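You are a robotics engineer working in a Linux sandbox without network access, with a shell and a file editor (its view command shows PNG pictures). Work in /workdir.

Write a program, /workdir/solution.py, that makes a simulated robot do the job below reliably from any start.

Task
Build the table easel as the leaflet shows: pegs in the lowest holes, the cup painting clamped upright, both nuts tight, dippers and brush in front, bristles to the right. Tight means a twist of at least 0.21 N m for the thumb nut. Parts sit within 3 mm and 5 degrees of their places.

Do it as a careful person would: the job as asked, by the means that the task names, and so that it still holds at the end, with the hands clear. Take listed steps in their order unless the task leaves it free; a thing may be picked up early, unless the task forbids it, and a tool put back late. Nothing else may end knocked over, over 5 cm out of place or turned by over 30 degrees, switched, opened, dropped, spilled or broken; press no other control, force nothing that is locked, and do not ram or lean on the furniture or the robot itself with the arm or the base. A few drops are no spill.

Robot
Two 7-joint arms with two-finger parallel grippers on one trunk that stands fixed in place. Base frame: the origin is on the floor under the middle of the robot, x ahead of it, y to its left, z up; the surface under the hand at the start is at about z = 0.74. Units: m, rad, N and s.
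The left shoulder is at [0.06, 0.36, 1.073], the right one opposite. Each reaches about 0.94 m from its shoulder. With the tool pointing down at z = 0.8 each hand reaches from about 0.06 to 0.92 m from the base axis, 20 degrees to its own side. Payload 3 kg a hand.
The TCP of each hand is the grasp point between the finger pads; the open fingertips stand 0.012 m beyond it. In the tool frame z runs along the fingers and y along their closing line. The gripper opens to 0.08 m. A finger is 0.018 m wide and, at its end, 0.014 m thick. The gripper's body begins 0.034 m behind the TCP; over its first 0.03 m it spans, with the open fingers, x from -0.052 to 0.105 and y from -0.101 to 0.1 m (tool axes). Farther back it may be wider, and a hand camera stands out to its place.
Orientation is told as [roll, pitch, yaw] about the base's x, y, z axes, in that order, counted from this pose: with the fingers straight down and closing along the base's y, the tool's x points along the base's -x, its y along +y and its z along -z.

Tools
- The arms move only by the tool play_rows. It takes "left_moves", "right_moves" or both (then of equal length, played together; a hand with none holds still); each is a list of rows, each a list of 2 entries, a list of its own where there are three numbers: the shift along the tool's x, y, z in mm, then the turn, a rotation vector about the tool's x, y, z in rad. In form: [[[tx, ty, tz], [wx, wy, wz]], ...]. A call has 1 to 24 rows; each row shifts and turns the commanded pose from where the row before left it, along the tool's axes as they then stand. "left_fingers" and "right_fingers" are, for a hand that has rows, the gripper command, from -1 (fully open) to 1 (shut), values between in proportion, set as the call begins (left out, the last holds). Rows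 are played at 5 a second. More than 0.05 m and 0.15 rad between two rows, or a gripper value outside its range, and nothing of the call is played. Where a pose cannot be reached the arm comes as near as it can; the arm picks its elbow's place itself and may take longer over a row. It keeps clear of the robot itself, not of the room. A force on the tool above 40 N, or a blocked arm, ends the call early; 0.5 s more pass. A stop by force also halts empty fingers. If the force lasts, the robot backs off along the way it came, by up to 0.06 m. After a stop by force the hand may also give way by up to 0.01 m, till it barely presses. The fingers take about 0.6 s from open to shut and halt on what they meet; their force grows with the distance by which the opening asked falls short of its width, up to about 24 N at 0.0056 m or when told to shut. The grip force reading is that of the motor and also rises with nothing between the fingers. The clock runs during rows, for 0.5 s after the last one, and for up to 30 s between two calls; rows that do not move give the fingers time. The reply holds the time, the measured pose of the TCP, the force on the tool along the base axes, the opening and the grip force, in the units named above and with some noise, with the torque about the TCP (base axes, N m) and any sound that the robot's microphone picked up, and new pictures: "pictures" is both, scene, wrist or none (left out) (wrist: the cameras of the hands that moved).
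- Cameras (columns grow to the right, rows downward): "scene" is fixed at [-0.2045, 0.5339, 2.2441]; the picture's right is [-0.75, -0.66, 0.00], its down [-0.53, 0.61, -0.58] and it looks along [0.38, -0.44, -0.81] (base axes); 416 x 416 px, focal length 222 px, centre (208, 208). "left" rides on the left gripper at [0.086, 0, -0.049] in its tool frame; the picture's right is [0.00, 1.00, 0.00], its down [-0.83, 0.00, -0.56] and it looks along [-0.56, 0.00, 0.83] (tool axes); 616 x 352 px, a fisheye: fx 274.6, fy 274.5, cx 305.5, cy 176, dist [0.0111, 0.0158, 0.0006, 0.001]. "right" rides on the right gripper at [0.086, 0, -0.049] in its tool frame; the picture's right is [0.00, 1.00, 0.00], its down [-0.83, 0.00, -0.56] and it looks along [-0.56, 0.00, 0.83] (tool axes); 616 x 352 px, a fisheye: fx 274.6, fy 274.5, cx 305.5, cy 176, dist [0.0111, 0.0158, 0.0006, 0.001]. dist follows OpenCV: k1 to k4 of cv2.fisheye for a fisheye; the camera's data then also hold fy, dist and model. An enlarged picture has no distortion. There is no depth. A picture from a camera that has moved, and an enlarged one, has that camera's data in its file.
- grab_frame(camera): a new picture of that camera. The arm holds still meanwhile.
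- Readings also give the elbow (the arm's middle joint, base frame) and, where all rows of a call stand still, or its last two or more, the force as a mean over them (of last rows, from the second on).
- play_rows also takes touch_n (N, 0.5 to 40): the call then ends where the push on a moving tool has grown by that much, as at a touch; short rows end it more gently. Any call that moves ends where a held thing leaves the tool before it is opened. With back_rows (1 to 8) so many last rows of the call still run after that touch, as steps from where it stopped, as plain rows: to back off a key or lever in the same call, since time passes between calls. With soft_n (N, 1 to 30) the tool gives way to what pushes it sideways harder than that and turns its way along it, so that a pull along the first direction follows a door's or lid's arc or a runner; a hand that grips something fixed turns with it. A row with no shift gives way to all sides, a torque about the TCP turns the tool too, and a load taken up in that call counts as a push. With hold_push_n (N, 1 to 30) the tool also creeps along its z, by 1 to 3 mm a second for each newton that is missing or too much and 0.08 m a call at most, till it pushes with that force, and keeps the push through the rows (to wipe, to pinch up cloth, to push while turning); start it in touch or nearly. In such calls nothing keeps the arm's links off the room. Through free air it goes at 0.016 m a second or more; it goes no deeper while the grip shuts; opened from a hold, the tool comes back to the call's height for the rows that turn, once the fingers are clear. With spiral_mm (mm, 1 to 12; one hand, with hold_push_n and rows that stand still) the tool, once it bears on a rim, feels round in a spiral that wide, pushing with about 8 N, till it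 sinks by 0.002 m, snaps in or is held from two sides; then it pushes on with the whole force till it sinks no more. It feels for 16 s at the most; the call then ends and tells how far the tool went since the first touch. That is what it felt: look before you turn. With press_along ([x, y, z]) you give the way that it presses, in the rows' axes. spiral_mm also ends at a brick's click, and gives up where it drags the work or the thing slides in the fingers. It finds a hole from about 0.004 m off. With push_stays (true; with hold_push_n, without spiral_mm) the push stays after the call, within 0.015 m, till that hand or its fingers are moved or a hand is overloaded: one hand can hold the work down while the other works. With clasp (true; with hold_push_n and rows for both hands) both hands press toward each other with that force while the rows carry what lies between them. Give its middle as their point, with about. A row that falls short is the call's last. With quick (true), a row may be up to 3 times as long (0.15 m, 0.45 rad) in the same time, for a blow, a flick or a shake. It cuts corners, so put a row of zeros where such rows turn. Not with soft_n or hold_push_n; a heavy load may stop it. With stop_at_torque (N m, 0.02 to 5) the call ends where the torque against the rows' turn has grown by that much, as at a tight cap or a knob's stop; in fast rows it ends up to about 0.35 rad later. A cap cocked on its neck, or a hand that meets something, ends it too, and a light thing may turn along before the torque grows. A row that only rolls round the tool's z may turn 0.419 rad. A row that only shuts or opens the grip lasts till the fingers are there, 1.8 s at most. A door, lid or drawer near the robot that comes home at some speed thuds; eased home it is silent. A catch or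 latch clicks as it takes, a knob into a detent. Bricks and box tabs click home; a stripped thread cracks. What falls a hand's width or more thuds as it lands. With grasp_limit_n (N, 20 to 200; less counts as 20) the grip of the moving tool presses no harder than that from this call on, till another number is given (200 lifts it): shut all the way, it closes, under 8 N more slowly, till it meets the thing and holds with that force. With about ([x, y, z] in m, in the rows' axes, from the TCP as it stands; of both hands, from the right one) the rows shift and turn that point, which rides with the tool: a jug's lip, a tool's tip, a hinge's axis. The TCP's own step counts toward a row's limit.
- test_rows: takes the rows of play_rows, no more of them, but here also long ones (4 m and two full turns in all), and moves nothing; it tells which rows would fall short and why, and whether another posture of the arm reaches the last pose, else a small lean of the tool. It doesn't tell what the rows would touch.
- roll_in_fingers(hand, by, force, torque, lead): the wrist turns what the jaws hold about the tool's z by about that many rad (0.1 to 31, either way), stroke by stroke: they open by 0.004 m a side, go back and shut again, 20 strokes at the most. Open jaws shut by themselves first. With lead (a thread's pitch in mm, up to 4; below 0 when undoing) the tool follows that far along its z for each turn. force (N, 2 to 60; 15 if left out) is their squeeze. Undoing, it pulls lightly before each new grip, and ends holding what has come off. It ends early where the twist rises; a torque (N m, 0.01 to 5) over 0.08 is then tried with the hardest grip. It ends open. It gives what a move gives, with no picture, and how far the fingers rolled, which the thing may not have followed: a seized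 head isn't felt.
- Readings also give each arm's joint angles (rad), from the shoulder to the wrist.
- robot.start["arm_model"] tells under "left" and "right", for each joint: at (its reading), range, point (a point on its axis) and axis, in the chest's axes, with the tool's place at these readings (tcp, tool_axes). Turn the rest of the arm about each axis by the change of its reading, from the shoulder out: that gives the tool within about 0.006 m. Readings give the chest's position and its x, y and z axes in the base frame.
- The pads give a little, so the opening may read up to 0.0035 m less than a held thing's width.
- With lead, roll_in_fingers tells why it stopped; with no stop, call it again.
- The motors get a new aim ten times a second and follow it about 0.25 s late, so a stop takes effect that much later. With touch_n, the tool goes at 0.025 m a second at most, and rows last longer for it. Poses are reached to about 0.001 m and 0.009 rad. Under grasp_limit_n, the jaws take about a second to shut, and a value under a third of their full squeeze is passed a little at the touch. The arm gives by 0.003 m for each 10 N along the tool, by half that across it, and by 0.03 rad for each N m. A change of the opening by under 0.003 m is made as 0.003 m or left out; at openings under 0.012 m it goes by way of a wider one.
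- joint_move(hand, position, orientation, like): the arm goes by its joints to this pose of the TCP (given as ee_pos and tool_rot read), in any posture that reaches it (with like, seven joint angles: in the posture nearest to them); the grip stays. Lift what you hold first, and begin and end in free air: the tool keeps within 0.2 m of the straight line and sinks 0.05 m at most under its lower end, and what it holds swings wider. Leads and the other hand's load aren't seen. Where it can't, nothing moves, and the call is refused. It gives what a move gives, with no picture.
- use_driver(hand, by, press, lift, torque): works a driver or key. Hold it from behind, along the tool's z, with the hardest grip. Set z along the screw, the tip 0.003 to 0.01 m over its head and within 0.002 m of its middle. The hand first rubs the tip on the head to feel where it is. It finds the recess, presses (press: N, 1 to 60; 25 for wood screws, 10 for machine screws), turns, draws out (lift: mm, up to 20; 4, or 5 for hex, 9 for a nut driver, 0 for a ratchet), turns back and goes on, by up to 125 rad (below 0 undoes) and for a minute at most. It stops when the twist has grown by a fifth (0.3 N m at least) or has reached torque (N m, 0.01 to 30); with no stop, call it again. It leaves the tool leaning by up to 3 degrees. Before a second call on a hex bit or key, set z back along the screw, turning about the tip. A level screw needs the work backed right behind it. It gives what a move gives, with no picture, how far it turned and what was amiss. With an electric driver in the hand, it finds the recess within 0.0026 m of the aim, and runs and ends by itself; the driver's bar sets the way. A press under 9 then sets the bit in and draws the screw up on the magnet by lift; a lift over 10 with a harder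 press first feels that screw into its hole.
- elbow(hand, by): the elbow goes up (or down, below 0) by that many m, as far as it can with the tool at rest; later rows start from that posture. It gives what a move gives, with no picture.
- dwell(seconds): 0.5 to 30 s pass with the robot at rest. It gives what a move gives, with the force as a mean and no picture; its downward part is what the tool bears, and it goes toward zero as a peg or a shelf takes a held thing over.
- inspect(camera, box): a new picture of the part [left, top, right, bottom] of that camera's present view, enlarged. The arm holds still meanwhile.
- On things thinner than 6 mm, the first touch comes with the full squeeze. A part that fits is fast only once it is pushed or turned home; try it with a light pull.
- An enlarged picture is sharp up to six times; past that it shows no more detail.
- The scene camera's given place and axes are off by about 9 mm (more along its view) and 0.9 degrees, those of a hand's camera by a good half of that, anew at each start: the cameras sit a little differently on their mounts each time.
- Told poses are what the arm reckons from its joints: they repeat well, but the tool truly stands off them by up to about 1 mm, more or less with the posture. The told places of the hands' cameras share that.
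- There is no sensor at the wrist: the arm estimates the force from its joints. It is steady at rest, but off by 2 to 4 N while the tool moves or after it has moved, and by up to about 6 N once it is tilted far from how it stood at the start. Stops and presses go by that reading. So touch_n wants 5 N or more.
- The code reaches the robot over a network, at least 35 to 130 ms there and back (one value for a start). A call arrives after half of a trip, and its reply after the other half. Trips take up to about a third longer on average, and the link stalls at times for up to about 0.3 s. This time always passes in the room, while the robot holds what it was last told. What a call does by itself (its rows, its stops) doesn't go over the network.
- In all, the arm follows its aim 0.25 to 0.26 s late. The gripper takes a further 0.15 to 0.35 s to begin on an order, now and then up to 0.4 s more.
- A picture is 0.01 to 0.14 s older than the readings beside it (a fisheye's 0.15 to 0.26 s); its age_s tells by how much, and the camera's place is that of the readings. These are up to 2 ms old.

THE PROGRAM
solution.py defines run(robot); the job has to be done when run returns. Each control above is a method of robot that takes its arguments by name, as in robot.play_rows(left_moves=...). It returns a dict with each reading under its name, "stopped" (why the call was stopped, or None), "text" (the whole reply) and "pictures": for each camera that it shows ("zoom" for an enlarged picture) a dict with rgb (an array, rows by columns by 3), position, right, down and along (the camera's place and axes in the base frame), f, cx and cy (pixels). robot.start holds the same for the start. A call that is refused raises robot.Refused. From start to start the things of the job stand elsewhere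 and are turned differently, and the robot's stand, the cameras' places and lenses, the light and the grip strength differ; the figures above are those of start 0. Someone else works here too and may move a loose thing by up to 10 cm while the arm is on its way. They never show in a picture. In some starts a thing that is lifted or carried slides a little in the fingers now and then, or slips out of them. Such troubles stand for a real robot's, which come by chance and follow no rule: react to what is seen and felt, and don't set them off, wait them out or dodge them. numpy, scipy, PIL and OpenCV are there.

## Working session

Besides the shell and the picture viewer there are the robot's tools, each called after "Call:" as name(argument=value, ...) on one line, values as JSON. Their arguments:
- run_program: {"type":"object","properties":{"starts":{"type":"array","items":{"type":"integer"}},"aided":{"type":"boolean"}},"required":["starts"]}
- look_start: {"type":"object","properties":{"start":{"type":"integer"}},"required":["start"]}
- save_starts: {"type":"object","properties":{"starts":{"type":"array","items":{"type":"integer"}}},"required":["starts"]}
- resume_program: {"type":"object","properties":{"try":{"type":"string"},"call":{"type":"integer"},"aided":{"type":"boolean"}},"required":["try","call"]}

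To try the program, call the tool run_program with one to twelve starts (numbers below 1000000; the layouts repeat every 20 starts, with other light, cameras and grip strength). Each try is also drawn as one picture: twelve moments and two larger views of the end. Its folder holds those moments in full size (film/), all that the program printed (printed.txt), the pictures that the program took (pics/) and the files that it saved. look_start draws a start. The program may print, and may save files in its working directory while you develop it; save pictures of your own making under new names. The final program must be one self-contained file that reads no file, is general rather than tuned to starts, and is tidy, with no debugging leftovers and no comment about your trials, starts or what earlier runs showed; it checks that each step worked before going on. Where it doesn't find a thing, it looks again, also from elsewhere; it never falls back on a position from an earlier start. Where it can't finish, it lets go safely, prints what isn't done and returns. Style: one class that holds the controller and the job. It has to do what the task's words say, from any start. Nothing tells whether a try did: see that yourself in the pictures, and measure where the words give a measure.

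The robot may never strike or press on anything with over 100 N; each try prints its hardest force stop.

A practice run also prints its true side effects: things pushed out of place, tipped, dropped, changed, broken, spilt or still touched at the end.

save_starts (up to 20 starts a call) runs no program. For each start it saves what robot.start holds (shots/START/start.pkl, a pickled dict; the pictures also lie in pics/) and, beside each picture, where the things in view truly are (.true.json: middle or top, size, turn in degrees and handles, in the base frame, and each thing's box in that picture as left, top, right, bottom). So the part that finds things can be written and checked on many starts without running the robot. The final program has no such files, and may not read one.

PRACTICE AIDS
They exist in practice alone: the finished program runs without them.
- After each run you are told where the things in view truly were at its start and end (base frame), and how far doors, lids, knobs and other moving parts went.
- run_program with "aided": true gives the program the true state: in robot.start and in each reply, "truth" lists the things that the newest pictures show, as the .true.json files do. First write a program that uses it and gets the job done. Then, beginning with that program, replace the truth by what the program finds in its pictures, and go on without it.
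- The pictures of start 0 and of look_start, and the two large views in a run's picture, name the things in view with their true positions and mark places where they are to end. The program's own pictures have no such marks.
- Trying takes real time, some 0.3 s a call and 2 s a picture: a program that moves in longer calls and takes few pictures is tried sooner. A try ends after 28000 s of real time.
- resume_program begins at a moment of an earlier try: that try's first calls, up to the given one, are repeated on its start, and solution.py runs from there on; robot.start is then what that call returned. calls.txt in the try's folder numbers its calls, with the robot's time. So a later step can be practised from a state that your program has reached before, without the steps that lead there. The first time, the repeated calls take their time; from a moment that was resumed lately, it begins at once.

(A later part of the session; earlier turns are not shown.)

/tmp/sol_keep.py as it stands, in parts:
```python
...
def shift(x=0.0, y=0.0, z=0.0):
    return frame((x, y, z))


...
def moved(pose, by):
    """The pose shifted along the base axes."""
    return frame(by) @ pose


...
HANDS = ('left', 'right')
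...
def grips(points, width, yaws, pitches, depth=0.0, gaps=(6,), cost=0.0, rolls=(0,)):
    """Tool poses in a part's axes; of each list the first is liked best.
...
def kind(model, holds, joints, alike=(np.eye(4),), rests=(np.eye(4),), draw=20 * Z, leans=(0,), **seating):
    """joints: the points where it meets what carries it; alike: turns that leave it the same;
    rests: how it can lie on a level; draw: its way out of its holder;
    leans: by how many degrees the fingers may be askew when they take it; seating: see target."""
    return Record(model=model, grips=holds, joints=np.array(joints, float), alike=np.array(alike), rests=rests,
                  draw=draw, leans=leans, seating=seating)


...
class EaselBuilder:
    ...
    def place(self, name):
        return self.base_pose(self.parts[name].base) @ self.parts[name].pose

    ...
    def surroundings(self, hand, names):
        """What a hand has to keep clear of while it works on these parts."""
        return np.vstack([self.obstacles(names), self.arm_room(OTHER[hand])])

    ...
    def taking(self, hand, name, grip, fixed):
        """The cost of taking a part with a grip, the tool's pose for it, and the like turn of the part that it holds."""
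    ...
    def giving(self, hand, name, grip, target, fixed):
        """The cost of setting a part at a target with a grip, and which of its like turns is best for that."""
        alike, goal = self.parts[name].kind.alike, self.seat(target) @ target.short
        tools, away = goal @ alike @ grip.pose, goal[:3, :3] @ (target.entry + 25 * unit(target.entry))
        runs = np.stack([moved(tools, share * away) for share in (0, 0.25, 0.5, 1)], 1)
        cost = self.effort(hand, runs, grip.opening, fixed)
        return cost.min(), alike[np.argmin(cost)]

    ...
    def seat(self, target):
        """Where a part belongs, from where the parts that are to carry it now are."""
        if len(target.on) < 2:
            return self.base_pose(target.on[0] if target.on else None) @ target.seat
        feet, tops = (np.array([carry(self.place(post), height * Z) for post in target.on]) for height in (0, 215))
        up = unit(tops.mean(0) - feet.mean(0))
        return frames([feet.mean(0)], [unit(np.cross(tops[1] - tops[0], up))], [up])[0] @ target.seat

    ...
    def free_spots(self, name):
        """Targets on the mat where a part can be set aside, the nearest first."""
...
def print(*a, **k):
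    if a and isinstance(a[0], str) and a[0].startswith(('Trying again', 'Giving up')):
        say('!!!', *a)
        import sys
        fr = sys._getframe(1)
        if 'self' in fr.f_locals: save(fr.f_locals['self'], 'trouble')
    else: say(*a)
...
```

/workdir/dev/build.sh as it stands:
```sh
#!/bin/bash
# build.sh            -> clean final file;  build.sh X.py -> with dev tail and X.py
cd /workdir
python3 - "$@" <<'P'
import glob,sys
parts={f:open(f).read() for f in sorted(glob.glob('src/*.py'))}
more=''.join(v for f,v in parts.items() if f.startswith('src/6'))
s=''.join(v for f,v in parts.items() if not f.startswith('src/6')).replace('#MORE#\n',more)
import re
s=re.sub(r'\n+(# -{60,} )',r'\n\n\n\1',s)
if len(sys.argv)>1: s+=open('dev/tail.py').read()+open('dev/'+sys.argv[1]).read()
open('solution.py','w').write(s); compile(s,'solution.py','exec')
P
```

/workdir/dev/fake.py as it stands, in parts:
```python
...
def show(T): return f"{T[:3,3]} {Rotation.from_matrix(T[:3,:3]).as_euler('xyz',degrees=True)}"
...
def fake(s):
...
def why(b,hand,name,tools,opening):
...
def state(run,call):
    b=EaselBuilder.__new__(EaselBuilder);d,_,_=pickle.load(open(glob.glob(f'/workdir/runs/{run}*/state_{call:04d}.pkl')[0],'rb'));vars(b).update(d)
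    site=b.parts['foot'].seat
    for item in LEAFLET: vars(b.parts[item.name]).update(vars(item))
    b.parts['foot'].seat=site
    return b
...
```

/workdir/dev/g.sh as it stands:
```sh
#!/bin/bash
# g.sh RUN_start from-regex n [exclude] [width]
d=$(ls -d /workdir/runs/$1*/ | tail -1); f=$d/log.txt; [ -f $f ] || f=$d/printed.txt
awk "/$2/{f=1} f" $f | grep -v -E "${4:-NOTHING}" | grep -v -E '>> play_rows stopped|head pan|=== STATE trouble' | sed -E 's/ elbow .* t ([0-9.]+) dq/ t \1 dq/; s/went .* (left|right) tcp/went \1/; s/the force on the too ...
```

```bash
cd /workdir; for s in 51 52; do grep -E "TAKE|site|STATE trouble" runs/040_start$s/log.txt | cut -c1-150 | head -14; done; cat > /tmp/t7.py <<'EOF'
exec(open('/workdir/dev/fake.py').read())
for run,c in (('040_start51',274),('040_start52',289)):
    b=state(run,c);n='rail';p=b.parts[n]
    print(run,show(b.place(n)),'tray',show(b.tray),'foot',show(b.place('foot')))
    for h in HANDS:
        fx=b.surroundings(h,[n]);T=[];G=[]
        for g in p.kind.grips:
            T.append(b.taking(h,n,g,fx)[0]);G.append(b.giving(h,n,g,p,fx)[0])
        print(h,'take',np.array(T).round(0));print(h,'give',np.array(G).round(0))
        for g in p.kind.grips[:1]:
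            for like in p.kind.alike:
                t=b.place(n)@like@g.pose;print('   ',why(b,h,n,np.array([t,t@shift(z=-55)]),g.opening))
                t=b.seat(p)@like@g.pose;print('   seat',why(b,h,n,np.array([t,moved(t,53*Z)]),g.opening))
    print(len(b.free_spots(n)))
EOF
python3 /tmp/t7.py
```

```text
[35] site [-215.  290.    0.] [ 0.  0. 30.] [677.15  25.07 752.  ] [ 0.    0.   30.24]
[35] TAKE foot right 4.5 [791.73 -66.48 772.14] [  0.01 -10.01  88.53] opening 61
[55] TAKE right upright left 10.1 [881.04 295.92 956.  ] [  0.   -45.     0.24] opening 40
[86] TAKE left upright left 1.8 [880.62 395.92 956.  ] [  0.   -40.     0.24] opening 40
[113] TAKE right peg right 14.6 [ 786.53 -164.97  772.41] [  5.46 -23.91  -1.72] opening 26
[142] TAKE left peg right 13.5 [ 786.77 -224.48  772.43] [  0.   -24.     0.24] opening 26
[176] TAKE ledge left 14.5 [673.47 258.06 768.  ] [ 0.   -0.    8.38] opening 66
[203] TAKE painting right 13.5 [ 891.97 -264.88  879.73] [ 16.    10.   -89.76] opening 20
[234] TAKE clamp left 2.8 [740.08 438.59 767.  ] [  0.   -0.  -89.1] opening 61
[274] === STATE trouble robot time 506.5 real 787
[274] === STATE trouble robot time 506.5 real 797
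[274] === STATE trouble robot time 506.5 real 807
[274] === STATE trouble robot time 506.5 real 817
[274] === STATE trouble robot time 506.5 real 829
[34] site [-215.  290.    0.] [ 0.  0. 30.] [678.17  84.9  752.  ] [ 0.    0.   27.09]
[34] TAKE foot left 0.8 [749.28 101.14 772.27] [   0.03   -0.01 -125.79] opening 61
[53] TAKE right upright left 9.2 [896.63 344.13 956.  ] [ -0.   -50.    -2.91] opening 40
[79] === STATE trouble robot time 166.5 real 328
[100] TAKE left upright left 1.8 [901.72 444.   956.  ] [  0.   -35.    -2.91] opening 40
[126] TAKE right peg right 18.8 [ 778.76 -110.47  772.45] [ -0.   -26.    -2.91] opening 26
[157] TAKE left peg right 13.5 [ 773.91 -170.3   772.43] [ -0.   -24.    -2.91] opening 26
[190] TAKE ledge left 16.8 [623.6  441.04 774.53] [  0.37  -1.17 105.94] opening 66
[216] TAKE painting right 12.9 [ 877.37 -217.31  879.65] [  8.    20.   -92.91] opening 20
[245] TAKE clamp left 2.8 [760.81 373.9  767.  ] [  0.  -0. -93.] opening 61
[284] TAKE rail left 4.7 [832.75 385.05 766.5 ] [ 0.   -0.   86.86] opening 36
[287] === STATE trouble robot time 527.7 real 805
[289] === STATE trouble robot time 530.7 real 825
[289] === STATE trouble robot time 530.7 real 838
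040_start51 [814.43 330.75 749.44] [-1.45 -2.23 -1.06] tray [ 893.35 -264.04  752.  ] [0.   0.   0.24] foot [677.78  25.12 751.41] [-0.11  0.01 29.67]
left take [inf inf inf inf inf inf inf inf inf inf inf inf inf inf inf inf inf inf inf inf inf inf inf inf inf inf inf inf inf inf inf inf inf inf inf inf inf inf inf inf inf inf inf inf inf inf inf inf inf inf inf inf inf inf
 inf inf inf inf inf inf inf inf inf inf inf inf inf inf inf inf inf inf inf inf inf inf inf inf inf inf inf inf inf inf inf inf inf inf inf inf inf inf inf inf inf inf inf inf inf inf]
left give [ 0.  0.  0.  0.  2.  2. inf inf inf inf  0.  0.  0.  0.  2.  2. inf inf inf inf  0.  0.  0.  0.  4.  4. 10. 10. inf inf  0.  0.  0.  0.  1.  1.  1.  1. inf inf  0.  0.  0.  0.  1.  1.  1.  1. inf inf  0.  0.  0.  0.
  4.  4. 10. 10. inf inf  1.  1.  0.  0. inf inf  1.  1. inf inf  0.  0.  0.  0.  0.  0.  0.  0.  4.  4.  0.  0.  0.  0.  0.  0.  0.  0.  4.  4.  1.  1.  0.  0. inf inf  1.  1. inf inf]
    strain 0.36 [(-1.5, 'fing', 'tray'), (0.4, 'fing', 'tray')]
   seat strain 1.47 []
    strain 0.15 [(-1.5, 'fing', 'tray'), (0.4, 'fing', 'tray')]
   seat strain 0.00 []
right take [inf inf inf inf inf inf inf inf inf inf inf inf inf inf inf inf inf inf inf inf inf inf inf inf inf inf inf inf inf inf inf inf inf inf inf inf inf inf inf inf inf inf inf inf inf inf inf inf inf inf inf inf inf inf
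 inf inf inf inf inf inf inf inf inf inf inf inf inf inf inf inf inf inf inf inf inf inf inf inf inf inf inf inf inf inf inf inf inf inf inf inf inf inf inf inf inf inf inf inf inf inf]
right give [ 4.  4.  4.  4.  4.  4. inf inf  4.  4.  4.  4.  4.  4.  4.  4. inf inf  4.  4.  4.  4.  4.  4.  4.  4. 12. 12.  4.  4.  4.  4.  4.  4.  4.  4.  4.  4.  3.  3.  4.  4.  4.  4.  4.  4.  4.  4.  3.  3.  4.  4.  4.  4.
  4.  4. 12. 12.  4.  4.  4.  4.  4.  4.  4.  4.  4.  4.  4.  4.  4.  4.  4.  4.  4.  4.  4.  4.  3.  3.  4.  4.  4.  4.  4.  4.  4.  4.  3.  3.  4.  4.  4.  4.  4.  4.  4.  4.  4.  4.]
    strain 5.80 [(-24.7, 'forearm', 'clamp'), (-23.4, 'forearm', 'left upright'), (-3.7, 'forearm', 'painting'), (-1.5, 'fing', 'tray')]
   seat strain 0.76 []
    strain 5.80 [(-24.7, 'forearm', 'clamp'), (-23.4, 'forearm', 'left upright'), (-3.7, 'forearm', 'painting'), (-1.5, 'fing', 'tray')]
   seat strain 0.76 []
62
040_start52 [778.87 410.52 750.42] [ -1.49  17.39 175.79] tray [ 878.15 -215.66  752.  ] [ 0.    0.   -2.91] foot [679.26  84.44 752.26] [-0.09 -0.03 27.16]
left take [inf inf inf inf inf inf inf inf inf inf inf inf inf inf inf inf inf inf inf inf inf inf inf inf inf inf inf inf inf inf inf inf inf inf inf inf inf inf inf inf inf inf inf inf inf inf inf inf inf inf inf inf inf inf
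 inf inf inf inf inf inf inf inf inf inf inf inf inf inf inf inf inf inf inf inf inf inf inf inf inf inf inf inf inf inf inf inf inf inf inf inf inf inf inf inf inf inf inf inf inf inf]
left give [ 0.  0.  0.  0.  0.  0. inf inf  4.  4.  0.  0.  0.  0.  0.  0. inf inf  4.  4.  0.  0.  0.  0.  1.  1. 10. 10.  6.  6.  0.  0.  0.  0.  0.  0.  1.  1.  2.  2.  0.  0.  0.  0.  0.  0.  1.  1.  2.  2.  0.  0.  0.  0.
  1.  1. 10. 10.  6.  6.  0.  0.  0.  0.  2.  2.  1.  1. inf inf  0.  0.  0.  0.  0.  0.  0.  0.  1.  1.  0.  0.  0.  0.  0.  0.  0.  0.  1.  1.  0.  0.  0.  0.  2.  2.  1.  1. inf inf]
    strain 0.00 [(-9.0, 'fing', 'tray'), (2.0, 'fing', 'room')]
   seat strain 1.70 []
    strain 0.06 [(-9.0, 'fing', 'tray'), (2.0, 'fing', 'room')]
   seat strain 0.00 []
right take [inf inf inf inf inf inf inf inf inf inf inf inf inf inf inf inf inf inf inf inf inf inf inf inf inf inf inf inf inf inf inf inf inf inf inf inf inf inf inf inf inf inf inf inf inf inf inf inf inf inf inf inf inf inf
 inf inf inf inf inf inf inf inf inf inf inf inf inf inf inf inf inf inf inf inf inf inf inf inf inf inf inf inf inf inf inf inf inf inf inf inf inf inf inf inf inf inf inf inf inf inf]
right give [inf inf inf inf inf inf inf inf inf inf inf inf inf inf inf inf inf inf inf inf inf inf inf inf inf inf inf inf inf inf inf inf inf inf inf inf inf inf inf inf inf inf inf inf inf inf inf inf inf inf inf inf inf inf
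 inf inf inf inf inf inf inf inf inf inf inf inf inf inf inf inf inf inf inf inf inf inf inf inf inf inf inf inf inf inf inf inf inf inf inf inf inf inf inf inf inf inf inf inf inf inf]
    strain 5.66 [(-9.0, 'fing', 'tray'), (2.0, 'fing', 'room')]
   seat strain 1.48 []
    strain 5.66 [(-9.0, 'fing', 'tray'), (2.0, 'fing', 'room')]
   seat strain 1.48 []
61
```

View /workdir/runs/040_start51/film.png

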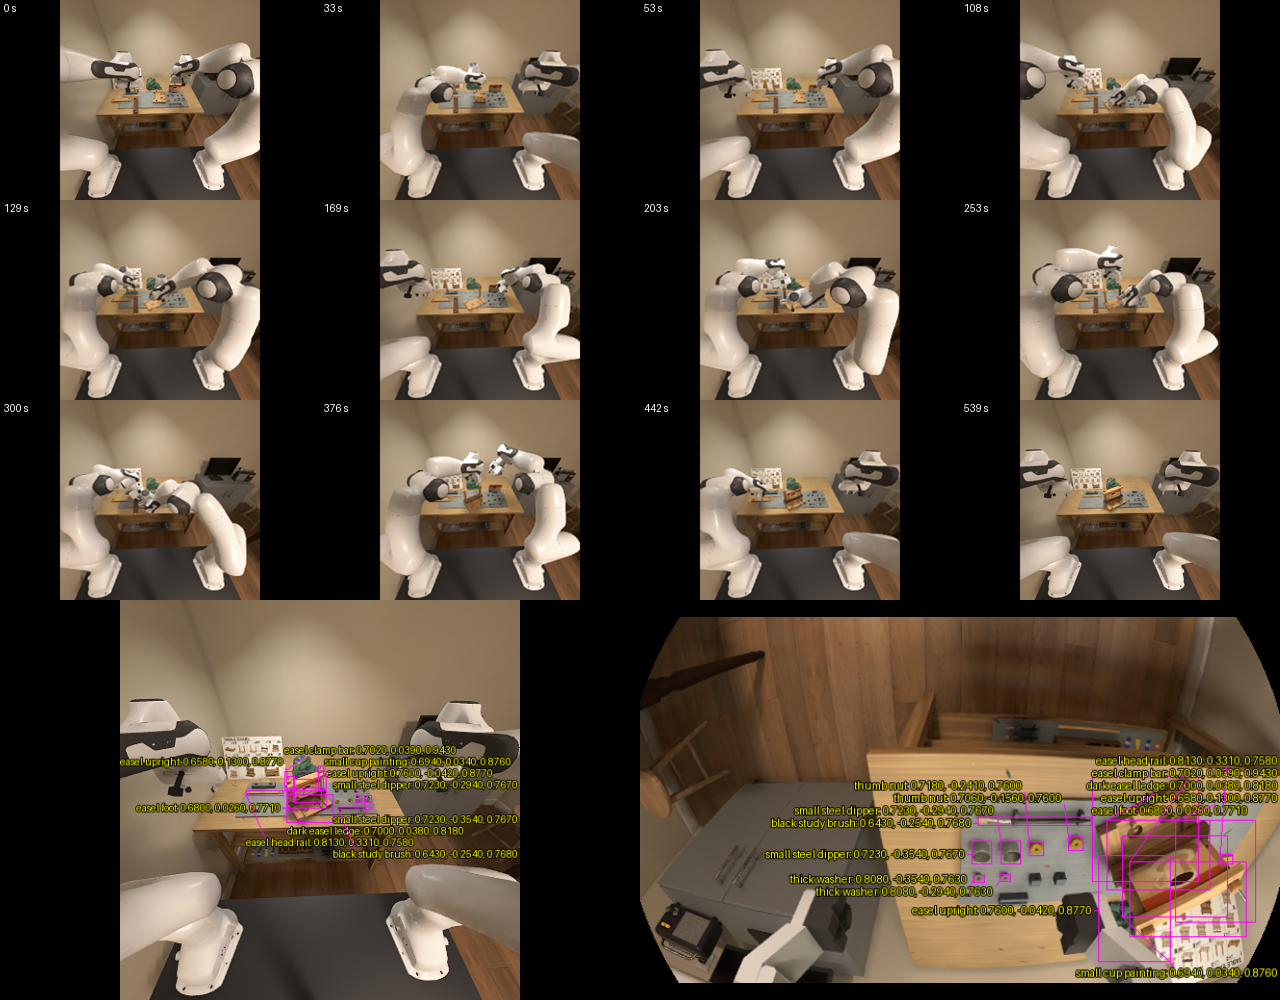

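```bash
cd /workdir; dev/g.sh 040_start42 'PUT right upright' 62 'went|obs|STOP' 150; echo; dev/g.sh 040_start52 'PUT right upright' 56 'went|obs|STOP' 150
```

```text
[62] PUT right upright
[66] play left {} to [ 737.72 -133.41 998.78] err [-0.32 -0.29 -0.18] [1.35 1.25 0.36] F [-0.7 -2.2 2.5] w 23.9
[66] gap [7.22 2.75 2.09] off [-0.63 -0.32 35.82]
[69] fit v21 UPRIGHT share 0.75 score 0.71 n 171 change [ 2.43 -3.32 2.15 -0.78 0.31 0. ]
[69] fit v21 FOOT share 0.90 score 0.89 n 375 change [ 4.59 0.55 -6.58 0.1 -0.18 0.06]
[69] gap [0.35 1.66 0.8 ] off [-1.21 2.47 41.13]
[72] fit v22 UPRIGHT share 0.59 score 0.50 n 145 change [-1.24 -1.73 -0.9 -0.13 -0.11 0.24]
[72] fit v22 FOOT share 0.45 score 0.28 n 286 change [ 2.28 -0.79 -1.04 1.59 0.3 -0.17]
[72] gap [0.35 1.48 0.72] off [-1.23 2.35 41. ]
[75] fit v23 UPRIGHT share 0.49 score 0.44 n 136 change [-0.02 -2.3 -0.87 -0.27 -0.04 0.47]
[75] fit v23 FOOT share 0.24 score 0.22 n 348 change [ 0.24 0.28 -1.8 0.05 0.48 -0.39]
[75] gap [0.35 1.48 0.72] off [-0.92 2.37 41. ]
[78] fit v24 UPRIGHT share 0.76 score 0.66 n 89 change [ 2.11 -2.22 0.45 0.06 -0.29 -0.62]
[78] fit v24 FOOT share 0.32 score 0.31 n 488 change [ 2.19 0.22 0.62 -0.42 0.23 -0.34]
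[78] INHAND right upright [-4.16 0.07 -1.12 0.01 0.14 0.06]
[79] play left {} to [ 738.51 -136.67 991.77] err [-0.21 -0.23 -0.17] [-0.11 -3.75 3.98] F [-0.5 -0.4 1.9] w 23.9
[80] slide left {} by [-0.34 -0.52 -3.84] left [-0.54 -0.62 0.06] F [-1.1 -1.6 2.8] w 23.9
[81] slide left {'touch_n': 6} by [-0.51 -0.57 -8.94] left [-0.01 0.63 -2.94] F [-1.6 -1.8 6. ] w 23.9
[82] slide left {'touch_n': 26} by [ 0.04 1.09 -38.94] left [ -0.26 0.79 -38.74] F [-2.1 -3.1 3. ] w 23.9
[83] slide left {} by [-0.07 0.71 12.27] left [-1.17 -0.69 0.27] F [-0.5 -2. -1.4] w 23.9
[83] !!! Trying again: the right upright stopped 24 mm short.
[83] PUT right upright
[85] play left {} to [ 738.5 -136.68 993.77] err [-0.7 -0.32 0.13] [-0.34 0.31 -3.66] F [ 0.9 -1.1 0.9] w 23.9
[85] gap [13.87 4.76 4.08] off [-0.82 -0.63 36.13]
[87] fit v25 UPRIGHT share 0.78 score 0.74 n 194 change [-1.56 -4.76 -1.88 -1.17 0.62 0.05]
[87] fit v25 FOOT share 0.90 score 0.89 n 369 change [ 0.41 2.58 -6.93 -0.47 0.22 0.01]
[87] gap [0.36 2.34 1.06] off [-1.82 -1.92 37.56]
[91] fit v26 UPRIGHT share 0.83 score 0.80 n 165 change [-1.31 -1.29 -4.07 -0.09 -0.08 0.12]
[91] fit v26 FOOT share 0.90 score 0.87 n 212 change [-1.01 0.83 -5.81 -0.23 0.35 0.02]
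[91] gap [0.31 0.49 0.29] off [-1.98 -3.75 38.47]
[91] INHAND right upright [-1.09 -1.01 -1.08 0.16 0.47 -0.47]
[92] play left {} to [ 737.75 -134.85 989.45] err [-0.35 -0.05 0.15] [-1.19 3.2 -8.07] F [-1.9 -2.3 1.7] w 23.9
[93] slide left {} by [ 0.67 1.24 -4.15] left [ 0.07 0.44 -0.15] F [-0.9 -3. 2.4] w 23.9
[94] slide left {'touch_n': 6} by [ 0.13 0.37 -9.14] left [ 0.03 0.27 -0.34] F [ 0.5 -1.9 1. ] w 23.9
[95] slide left {'touch_n': 26} by [ 0.11 0.6 -36.34] left [ 0.51 0.5 -15.04] F [ 0.2 -0.2 23.9] w 23.9
[96] slide left {} by [-0.02 -0.04 6.65] left [ 0.08 -0.34 6.65] F [ 1.2 -1.1 15.1] w 23.9
[97] slide left {} by [-0.01 -0.02 4.02] left [-0.01 -0.22 4.02] F [ 1.1 -2.1 8.9] w 23.9
[98] slide left {} by [-0.01 -0.01 2.16] left [-0.11 0.39 2.16] F [ 0.8 -2. 4.8] w 23.9
[99] fingers left 40 40.0 0.0 F [-0.3 -2.3 1.3]
[100] slide left {} by [-0.56 0.31 50.94] left [ 0.14 -0.59 2.74] F [-1.6 -1.5 -2.2] w 40.0
[100] gap [4.96 3.34 2.42] off [ 0. -0. 0.]
[104] fit v27 UPRIGHT share 0.76 score 0.69 n 465 change [ 1.04 1.7 -4.69 -0.12 0.16 0.02]
[104] fit v27 FOOT share 0.87 score 0.86 n 715 change [ 1.04 1.78 -5.9 -0.18 0.22 -0.08]
[104] off seat [ 0.22 1.54 -1.98 0.14 0.11 -0.01]
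[104] === STATE right upright robot time 196.1 real 366
[104] TAKE left upright left 1.7 [887.05 304.97 956. ] [ 0. -35. -0.] opening 40
[106] fingers left 80.0 79.9 0.1 F [-0.2 -0.5 1.2]
[107] fit v28 UPRIGHT share 0.65 score 0.59 n 399 change [-2.32 0.52 0.1 -0.01 -0.45 1.12]
[108] play left {'left_fingers': 0.0} to [866.24 305.21 980.43] err [-0.04 0.19 0.67] [ 4.71 0.28 -0.07] F [-0.8 0.1 0.7] w 40.0
[109] play left {'touch_n': 7} to [883.64 305.39 955.99] err [-0.54 0.01 0.71] [ 4.71 0.28 -0.07] F [-0.9 -1.8 1.2] w 40.0
[110] fingers left 0 23.900000000000002 39.1 F [-0.9 -1.8 1.3]
[111] play left {} to [883.64 305.39 991.99] err [0.26 0.91 0.51] [ 4.71 0.28 -0.07] F [-1.1 -2.5 -1.5] w 23.9
[111] PUT left upright
[115] play left {} to [688.94 58.02 997.42] err [0.56 0.18 0.38] [0.84 0.74 2.32] F [-0.1 -2.1 0.3] w 23.9
[115] gap [7.27 2.65 2.09] off [ 0.44 0.16 36.38]
[117] fit v29 UPRIGHT share 0.70 score 0.68 n 176 change [-0.05 -4.94 0.91 -1.05 1.29 -0.05]
[117] fit v29 FOOT share 0.95 score 0.95 n 224 change [ 1.04 -0.59 -4.48 -0.12 0.15 -0.14]
[117] gap [0.32 1.57 0.86] off [ 0.12 1.86 38.51]
[120] fit v30 UPRIGHT share 0.78 score 0.75 n 136 change [-0.51 -1.42 -1.62 0.05 -0.2 -0.39]
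[120] fit v30 FOOT share 0.91 score 0.88 n 247 change [ 0.66 2.13 -3.23 -0.26 0.03 -0.02]
[120] gap [0.28 0.62 0.33] off [-0.05 -0.75 40.04]
[120] INHAND left upright [-3.69 -0.56 -1.04 0.13 0.99 -0.21]

[59] PUT right upright
[63] play left {} to [753.53 12.67 997.09] err [-0.23 -0.67 0.01] [1.75 4.84 3.7 ] F [ 2.3 0.5 -0.3] w 23.9
[63] gap [6.7 3.9 2.09] off [-1.49 -0.15 36.01]
[65] fit v20 UPRIGHT share 0.80 score 0.76 n 185 change [ 2.28 -3.56 -0.13 -0.46 -0.09 -0.44]
[65] fit v20 FOOT share 0.92 score 0.90 n 321 change [ 2.93 -1.66 -5.32 0.26 0.13 -0.66]
[65] gap [0.35 1.74 0.79] off [ 1.53 2.88 38.79]
[67] fit v21 UPRIGHT share 0.66 score 0.55 n 145 change [-0.52 -3.78 1.65 -0.18 0.13 -0.19]
[67] fit v21 FOOT share 0.92 score 0.91 n 229 change [ 1.16 0.08 -3.74 0.17 0.38 0.16]
[67] gap [0.3 0.67 0.33] off [-1.84 -2.17 43.07]
[67] INHAND right upright [-3.19 -1.31 -4.03 0.19 -0.09 -0.6 ]
[68] play left {} to [754.93 11.57 988.07] err [ 0.17 -0.97 -0.17] [3.46 4.75 1.33] F [ 0.6 -0.1 -1.5] w 23.9
[69] slide left {} by [ 0.57 1.61 -3.83] left [ 0.37 -0.09 -0.33] F [ 0.3 -0.9 -0.4] w 23.9
[70] slide left {'touch_n': 6} by [ 0.38 -0.07 -9.33] left [ 0.28 0.13 -7.33] F [0.4 0. 0.4] w 23.9
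[71] slide left {} by [-0.77 -0.71 1.67] left [ 0.13 0.09 -0.33] F [ 2.3 -0.6 -1.8] w 23.9
[72] slide left {'touch_n': 6} by [ 0.03 0.33 -9.33] left [-0.17 0.43 -7.23] F [ 1.8 -0.7 0.1] w 23.9
[73] slide left {} by [2.13 1.6 1.77] left [-0.17 -0.2 -0.23] F [ 1.1 -0.9 -1.8] w 23.9
[74] slide left {'touch_n': 6} by [-0.11 -0.29 -9.23] left [ 0.19 -0.49 -7.83] F [ 1.6 -0.9 0. ] w 23.9
[75] slide left {} by [-0.49 -2.04 1.17] left [-0.29 -0.64 0.57] F [ 1.9 -0.3 -1.6] w 23.9
[76] slide left {'touch_n': 6} by [-0.17 -0.84 -8.43] left [ 0.23 -0.04 -7.23] F [ 1.2 -0.9 -2.4] w 23.9
[77] slide left {} by [-0.97 2.25 1.77] left [-0.87 -0.15 0.07] F [ 1.1 -2. -3.2] w 23.9
[78] slide left {'touch_n': 6} by [-0.86 -0.13 -8.93] left [-0.36 0.37 -7.43] F [ 0.4 -1.1 -0.4] w 23.9
[79] slide left {} by [ 0.22 -0.82 7.57] left [ 0.52 -1.02 -0.43] F [ 1.5 -0.9 -3.2] w 23.9
[79] !!! Trying again: the right upright stopped 28 mm short.
[79] PUT right upright
[81] play left {} to [754.93 11.56 990.07] err [ 0.07 -0.56 0.23] [-5.15 -2.18 -2.64] F [-1.1 -0.8 -1.5] w 23.9
[81] gap [12.79 7.12 4.08] off [ 0.25 -0.29 36.22]
[83] fit v22 UPRIGHT share 0.79 score 0.77 n 147 change [ 3.46 0.23 -5.74 0.11 0.03 -0.59]
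[83] fit v22 FOOT share 0.92 score 0.91 n 316 change [ 3.51 0.4 -3.52 -0.05 0.15 -0.5 ]
[83] gap [0.45 2.65 0.56] off [ 1.7 0.93 33.67]
[85] fit v23 UPRIGHT share 0.82 score 0.79 n 181 change [-0.12 -0.94 -2.98 0.38 0.21 -0.44]
[85] fit v23 FOOT share 0.92 score 0.91 n 215 change [ 0.25 -1.03 -3.41 -0.03 0.35 0.22]
[85] gap [0.38 0.86 0.3 ] off [ 1.49 1.41 33.69]
[87] fit v24 UPRIGHT share 0.77 score 0.70 n 201 change [ 1.6 -1.2 -0.96 0.1 0. -0.47]
[87] fit v24 FOOT share 0.92 score 0.91 n 315 change [ 2.41 0.38 -2.46 -0.2 0.22 -0.15]
[87] gap [0.25 0.63 0.27] off [ 1.86 1.75 33.84]
[87] INHAND right upright [ 0.93 -0.49 4.29 0.07 0.04 0.58]
[88] play left {} to [753.97 9.99 990.65] err [ 0.43 -0.59 1.35] [-1.3 4.04 -1.05] F [ 0.6 -0.8 -2.2] w 23.9
[89] slide left {} by [ 0.29 0.96 -5.34] left [-0.01 -0.04 0.76] F [ 1.7 -0.8 -2. ] w 23.9
[90] slide left {'touch_n': 6} by [-0.01 -0.01 -8.24] left [-0.21 -0.01 0.36] F [ 2.2 -1.3 -0.3] w 23.9
[91] slide left {'touch_n': 26} by [ -0.2 0.11 -35.64] left [ 0.7 1.11 -15.04] F [ 2. 1.4 23.2] w 23.9
[92] slide left {} by [-0. -0.02 7.62] left [-0. -0.52 7.72] F [ 2.8 -0.4 9.9] w 23.9
[93] slide left {} by [-0. -0.01 3.63] left [-0. -0.41 3.53] F [ 3.4 -1.6 2.7] w 23.9
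[94] slide left {} by [-0. -0. 1.47] left [-0.3 0.2 1.47] F [ 3. -1.3 1.2] w 23.9
[95] fingers left 40 40.0 0.1 F [ 2.5 -2.2 -0.9]
[96] slide left {} by [-0.62 0.41 50.95] left [ 0.88 -0.19 -0.15] F [-0.6 -1.7 -3.4] w 40.0
[96] gap [4.73 3.66 2.42] off [ 0. 0. -0.]
[100] fit v25 UPRIGHT share 0.81 score 0.72 n 469 change [ 1.08 1.9 -2.57 0.23 -0.04 0.15]
[100] fit v25 FOOT share 0.87 score 0.87 n 703 change [ 0.94 2.09 -3.36 0.15 0.1 0. ]
[100] off seat [ 0.32 1.1 -1.18 0.27 -0.02 0.11]
[100] === STATE right upright robot time 197.9 real 384
[100] TAKE left upright left 1.8 [901.72 444. 956. ] [ 0. -35. -2.91] opening 40
[102] fingers left 80.0 80.10000000000001 0.0 F [-1.1 0.2 -0.5]
[103] fit v26 UPRIGHT share 0.61 score 0.53 n 336 change [ 2.26 1.45 -0.03 0.07 -0.31 -1.06]
[104] play left {'left_fingers': 0.0} to [885.53 446.06 980.51] err [-0.03 0.34 -0.11] [-6.42 1.85 -6.13] F [ 0.6 1.4 -0.2] w 40.0
[105] play left {'touch_n': 7} to [902.78 445.02 955.99] err [0.52 0.68 0.31] [-6.42 1.85 -6.13] F [1.9 2.8 0.3] w 40.0
[106] fingers left 0 23.900000000000002 25.1 F [1.5 1.9 0. ]
```

```bash
cd /workdir; python3 dev/v.py 040_start52 '[20,21,22,23]' 4 480; cp /tmp/a.png /tmp/b.png; python3 dev/v.py 040_start42 '[21,22,23,24]' 4 480; python3 -c "
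import cv2,numpy as np
cv2.imwrite('/tmp/a.png',np.vstack([cv2.imread('/tmp/b.png'),cv2.imread('/tmp/a.png')]))"
```

```text
(no output)
```

View /tmp/a.png

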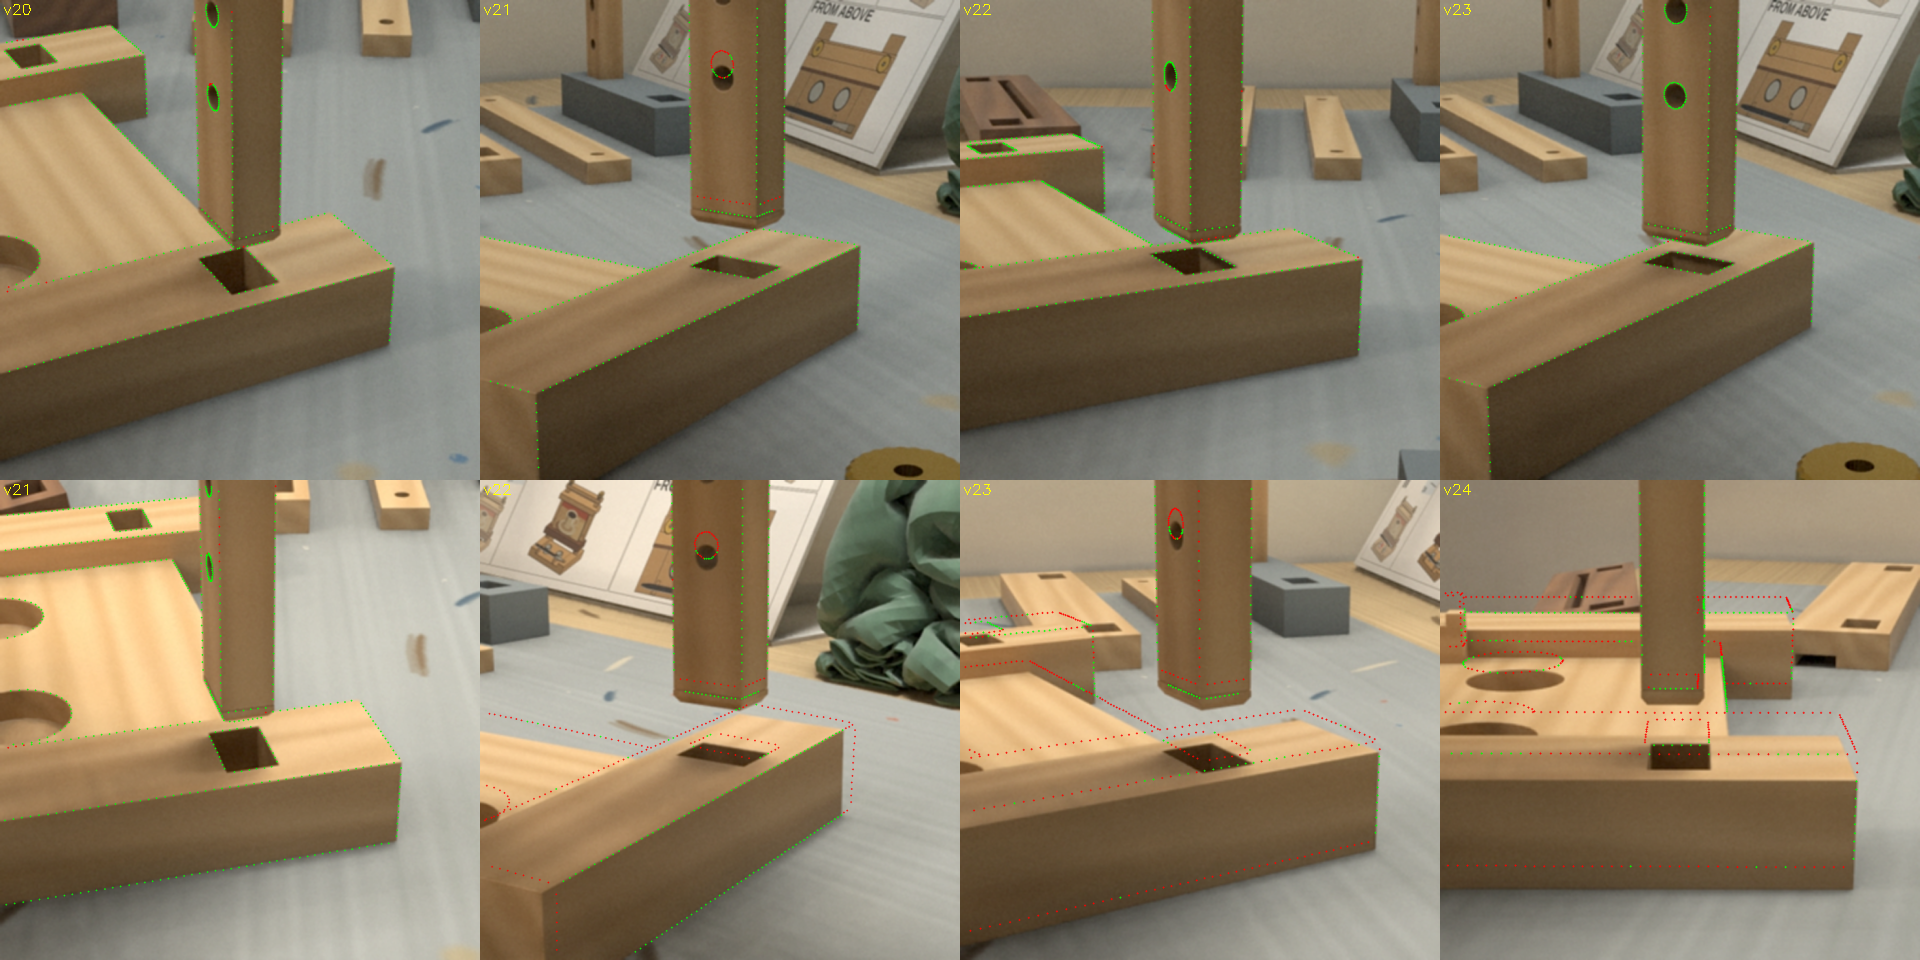

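```bash
cd /workdir; grep -E "INHAND (painting|clamp|rail|ledge)" runs/040*/log.txt | sed 's/runs.040_//; s/.log.txt//' | awk '{printf "%s\n",$0}' | sort -k3,3 -s | cut -c1-100; dev/g.sh 040_start54 'TAKE painting' 50 'went|STOP' 150
```

```text
start42:[284]    INHAND clamp [-0.52  0.48 -0.31 -0.05  0.3   0.1 ]
start44:[261]    INHAND clamp [ 0.66  0.18 -1.67 -0.5   0.04 -0.08]
start46:[250]    INHAND clamp [-1.07  0.28  0.22  0.19 -0.22  0.06]
start47:[248]    INHAND clamp [ 1.64 -0.16 -0.66 -0.03  0.12 -0.12]
start48:[246]    INHAND clamp [ 0.88 -0.46 -0.3  -0.04 -0.01  0.34]
start50:[253]    INHAND clamp [-1.26 -0.32 -0.63  0.12 -0.13  0.25]
start51:[252]    INHAND clamp [ 0.74  0.17 -0.19 -0.01 -0.28 -0.31]
start52:[262]    INHAND clamp [-0.56  0.33  0.48  0.09  0.05  0.29]
start54:[263]    INHAND clamp [-0.95 -0.13  0.04  0.09  0.01  0.32]
start55:[246]    INHAND clamp [ 1.89 -0.04 -0.71  0.04 -0.17 -0.41]
start57:[248]    INHAND clamp [ 0.96  0.18  3.57 -0.12 -4.52 -0.27]
start58:[268]    INHAND clamp [ 0.24  1.05  4.01 -0.01 -2.63 -0.08]
start42:[227]    INHAND ledge [ 0.01  0.17 -2.33  0.11 -0.34  0.24]
start44:[198]    INHAND ledge [ 0.81  0.16  0.2   0.01 -0.16 -0.2 ]
start46:[194]    INHAND ledge [-0.72  0.42  0.   -0.05 -0.18  0.15]
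start47:[193]    INHAND ledge [ 0.76  0.07 -0.37 -0.87  0.32 -0.28]
start48:[191]    INHAND ledge [ 1.52 -0.48 -0.69  0.22 -0.1   0.13]
start50:[196]    INHAND ledge [ 0.46 -0.85 -2.75 -0.95 -0.16  0.7 ]
start51:[193]    INHAND ledge [ 0.27 -0.03  0.06  0.06 -0.1  -0.2 ]
start52:[205]    INHAND ledge [ 0.3  -0.04 -1.82  0.18 -0.01  0.19]
start54:[191]    INHAND ledge [-1.3   0.08  0.21  0.1  -0.13  0.2 ]
start55:[188]    INHAND ledge [ 1.59 -0.34 -0.46  0.09 -0.25 -0.27]
start57:[189]    INHAND ledge [ 0.76 -0.06  0.51 -0.04 -0.01 -0.2 ]
start58:[189]    INHAND ledge [ 0.11  0.35 -1.14 -0.35  0.18  0.18]
start58:[208]    INHAND ledge [ 0.55  0.77  2.7   0.34 -0.42  0.05]
start42:[255]    INHAND painting [-4.01 -0.47 11.48 -0.86  0.55 -0.13]
start44:[229]    INHAND painting [ 0.03  0.37 -0.01  0.02 -0.25  0.1 ]
start46:[219]    INHAND painting [-0.82 -0.01  0.38  0.02 -0.32  0.06]
start47:[220]    INHAND painting [ 0.12 -0.17  6.01  0.01  0.17 -0.07]
start48:[217]    INHAND painting [ 0.98  0.19  2.25 -0.17 -0.55 -0.17]
start50:[226]    INHAND painting [ 2.29  0.34  0.19  0.14 -0.27 -0.29]
start51:[223]    INHAND painting [ 0.63 -0.1   3.05 -0.11 -0.34  0.12]
start52:[232]    INHAND painting [ 0.23  0.34  1.42 -0.29 -0.41 -0.1 ]
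start54:[223]    INHAND painting [ 0.44  0.07  9.18  0.5   0.78 -0.13]
start54:[236]    INHAND painting [-1.03 -0.3   2.67  0.42 -0.03  0.18]
start55:[218]    INHAND painting [ 0.19 -0.13  0.14  0.02 -0.15  0.07]
start57:[215]    INHAND painting [ 0.79 -0.15  2.26  0.36 -0.1   0.01]
start58:[240]    INHAND painting [-1.13  0.14  1.08 -0.17 -0.04  0.09]
start42:[327]    INHAND rail [-0.59  0.71  0.94 -0.03  1.96  0.02]
start44:[304]    INHAND rail [ 0.47  0.33  0.43 -0.23 -0.34  0.28]
start46:[302]    INHAND rail [-1.49  0.48 -0.55  0.02 -0.24  0.06]
start47:[299]    INHAND rail [ 3.92  0.41 -2.51  0.23  0.11 -0.06]
start48:[285]    INHAND rail [ 0.22 -0.35 -0.17 -0.09 -0.01 -0.05]
start50:[315]    INHAND rail [-0.37 -0.77 -0.41 -0.13 -0.04  0.25]
start54:[302]    INHAND rail [-2.11  0.09  0.06  0.02  0.26  0.02]
start55:[289]    INHAND rail [-0.42 -0.05 -0.56 -0.21 -0.01 -0.22]
start57:[289]    INHAND rail [ 1.18  0.01 -0.26 -0.18 -0.28 -0.43]
start58:[330]    INHAND rail [ 0.39  0.58  0.92 -0.08  0.13 -0.05]
[204] TAKE painting right 19.2 [ 903.05 -189.83 879.63] [ 20. 10. -87.09] opening 20
[207] fit v41 PAINTING share 0.89 score 0.86 n 252 change [ 0.82 -0.02 -1.71 -0.16 0.1 -0.15]
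[207] obs painting [ 905.39 -188.81 751.72] [-0.11 0.01 2.8 ]
[208] play right {'right_fingers': 0.5} to [ 893.72 -194.81 907.13] err [ 0.18 -0.49 0.17] [ 0.26 -0.61 -1.11] F [-0.2 1.5 0.6] w 19.5
[209] play right {'touch_n': 7} to [ 903.73 -189.47 879.35] err [-0.03 -0.23 0.15] [ 2.43 -0.27 -2.04] F [0.6 0. 0.6] w 19.5
[210] fingers right 0 7.3 30.5 F [-2. 0. 1.2]
[211] play right {} to [ 903.73 -189.47 911.35] err [ 0.27 -0.43 1.25] [ 2.43 -0.27 -2.04] F [1. 0.4 0. ] w 3.3
[211] PUT painting
[215] play right {} to [688.78 95.98 967.92] err [-1.18 0.02 0.48] [ 4.7 4.72 -0.54] F [-0.7 0.7 -0.3] w 2.6
[216] fit v42 PAINTING share 0.93 score 0.60 n 154 change [ -2.4 -4.92 -10.29 -2.46 1.21 0.05]
[216] fit v42 LEDGE share 0.91 score 0.87 n 253 change [ 0.25 0.23 0.57 -0.31 -0.17 -0.36]
[216] obs painting [693.55 92.66 833.81] [-3.34 -1.17 34.01]
[216] obs ledge [698.8 104.8 806.79] [ 0. -1.08 33.59]
[216] gap [1.84 2.72 2.91] off [-4.58 -7.21 23.23]
[219] fingers left 80.0 79.9 0.1 F [ 1.1 -1.1 0.5]
[220] fit v43 PAINTING share 0.51 score 0.44 n 219 change [-0.75 3.71 -3.81 3.35 0.63 -0.12]
[220] fit v43 LEDGE share 0.68 score 0.68 n 413 change [ 0.78 1.43 0.26 -0.23 -2.17 -0.07]
[220] obs painting [693.68 92.81 833.6 ] [-3.33 -1.16 33.99]
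[220] obs ledge [698.91 105.36 806.7 ] [-0.19 -2.46 33.58]
[220] gap [1.83 2.71 2.86] off [-4.14 -7.66 23.33]
[223] fit v44 PAINTING share 0.78 score 0.75 n 211 change [ 1.29 12.06 -3.6 4.29 -0.98 0.44]
[223] fit v44 LEDGE share 0.69 score 0.67 n 366 change [ 0.09 -0.35 -0.4 -0.22 -0.47 -0.04]
[223] obs painting [687.8 102.34 829.46] [ 1.27 -1.34 34.07]
[223] obs ledge [699.5 104.87 806.56] [-0.29 -2.64 33.6 ]
[223] gap [0.37 0.31 0.46] off [-4.08 4.25 19.41]
[223] INHAND painting [ 0.44 0.07 9.18 0.5 0.78 -0.13]
[224] play right {} to [686.72 93.79 974.44] err [-0.32 0.31 0.46] [7.36 2.33 1.54] F [-0.6 1.5 -1.3] w 2.6
[225] slide right {} by [ 1.59 0.11 -4.4 ] left [-0.01 0.41 0.2 ] F [-1. 0.9 -1.3] w 2.6
[226] slide right {'touch_n': 6} by [ 0.49 0.69 -8.78] left [-0.01 0.59 -8.18] F [-0.6 0.3 -0.4] w 2.6
[227] slide right {} by [-1.44 -0.64 0.71] left [ 0.66 -0.34 -0.29] F [-0.7 0.5 -1.3] w 2.6
[228] slide right {'touch_n': 6} by [ 1.01 0.17 -9.26] left [0.71 0.87 0.24] F [-1. 0.9 -0.5] w 2.6
[229] slide right {'touch_n': 7.0} by [ 1.74 1.44 -18.23] left [-0.86 -0.56 -8.93] F [-0.3 0.6 0. ] w 2.6
[230] slide right {} by [-3.18 -1.9 24.47] left [ 0.72 0.4 -0.03] F [ 0.1 1.1 -1.1] w 2.6
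[230] !!! Trying again: the painting stopped 3 mm short.
[230] PUT painting
[232] play right {} to [685.53 93.01 976.34] err [-0.53 -0.51 0.06] [-6.33 -2.51 -0.8 ] F [1.1 1.1 0. ] w 2.6
[233] fit v45 PAINTING share 0.96 score 0.86 n 192 change [-2.67 -1.96 -3.97 -0.73 0.7 -0.24]
[233] fit v45 LEDGE share 0.88 score 0.88 n 270 change [-1.24 0.97 0.56 0.29 0.25 -0.18]
[233] obs painting [694.08 96.11 835.56] [-1.98 -3.47 33.45]
[233] obs ledge [699.08 105.14 806.59] [-0.13 -2.63 33.54]
[233] gap [2.54 3.99 4.34] off [-1.82 -4.84 25.35]
[236] fit v46 PAINTING share 0.73 score 0.71 n 212 change [ 0.9 4.25 0.51 1.72 -0.32 0.61]
[236] fit v46 LEDGE share 0.73 score 0.73 n 448 change [ 1.27 1.49 0.23 -0.11 -0.47 -0.21]
[236] obs painting [692.81 99.38 835.15] [-0.46 -3.56 33.47]
[236] obs ledge [699.22 105.79 806.55] [-0.2 -2.86 33.52]
[236] gap [0.33 0.29 0.36] off [-1.46 -1.91 25. ]
[236] INHAND painting [-1.03 -0.3 2.67 0.42 -0.03 0.18]
[237] play right {} to [684.69 93.97 977.07] err [-0.49 -0.27 -0.27] [-3.69 -2.47 -0.18] F [0.9 0.5 0.3] w 2.6
[238] slide right {} by [ 0.1 0.41 -3.75] left [-0.3 -0.29 -0.45] F [ 0.5 0.1 -0.4] w 2.6
[239] slide right {'touch_n': 6} by [ 0.22 0.02 -9.43] left [0.42 0.12 0.57] F [ 0.2 0. -0.3] w 2.6
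```

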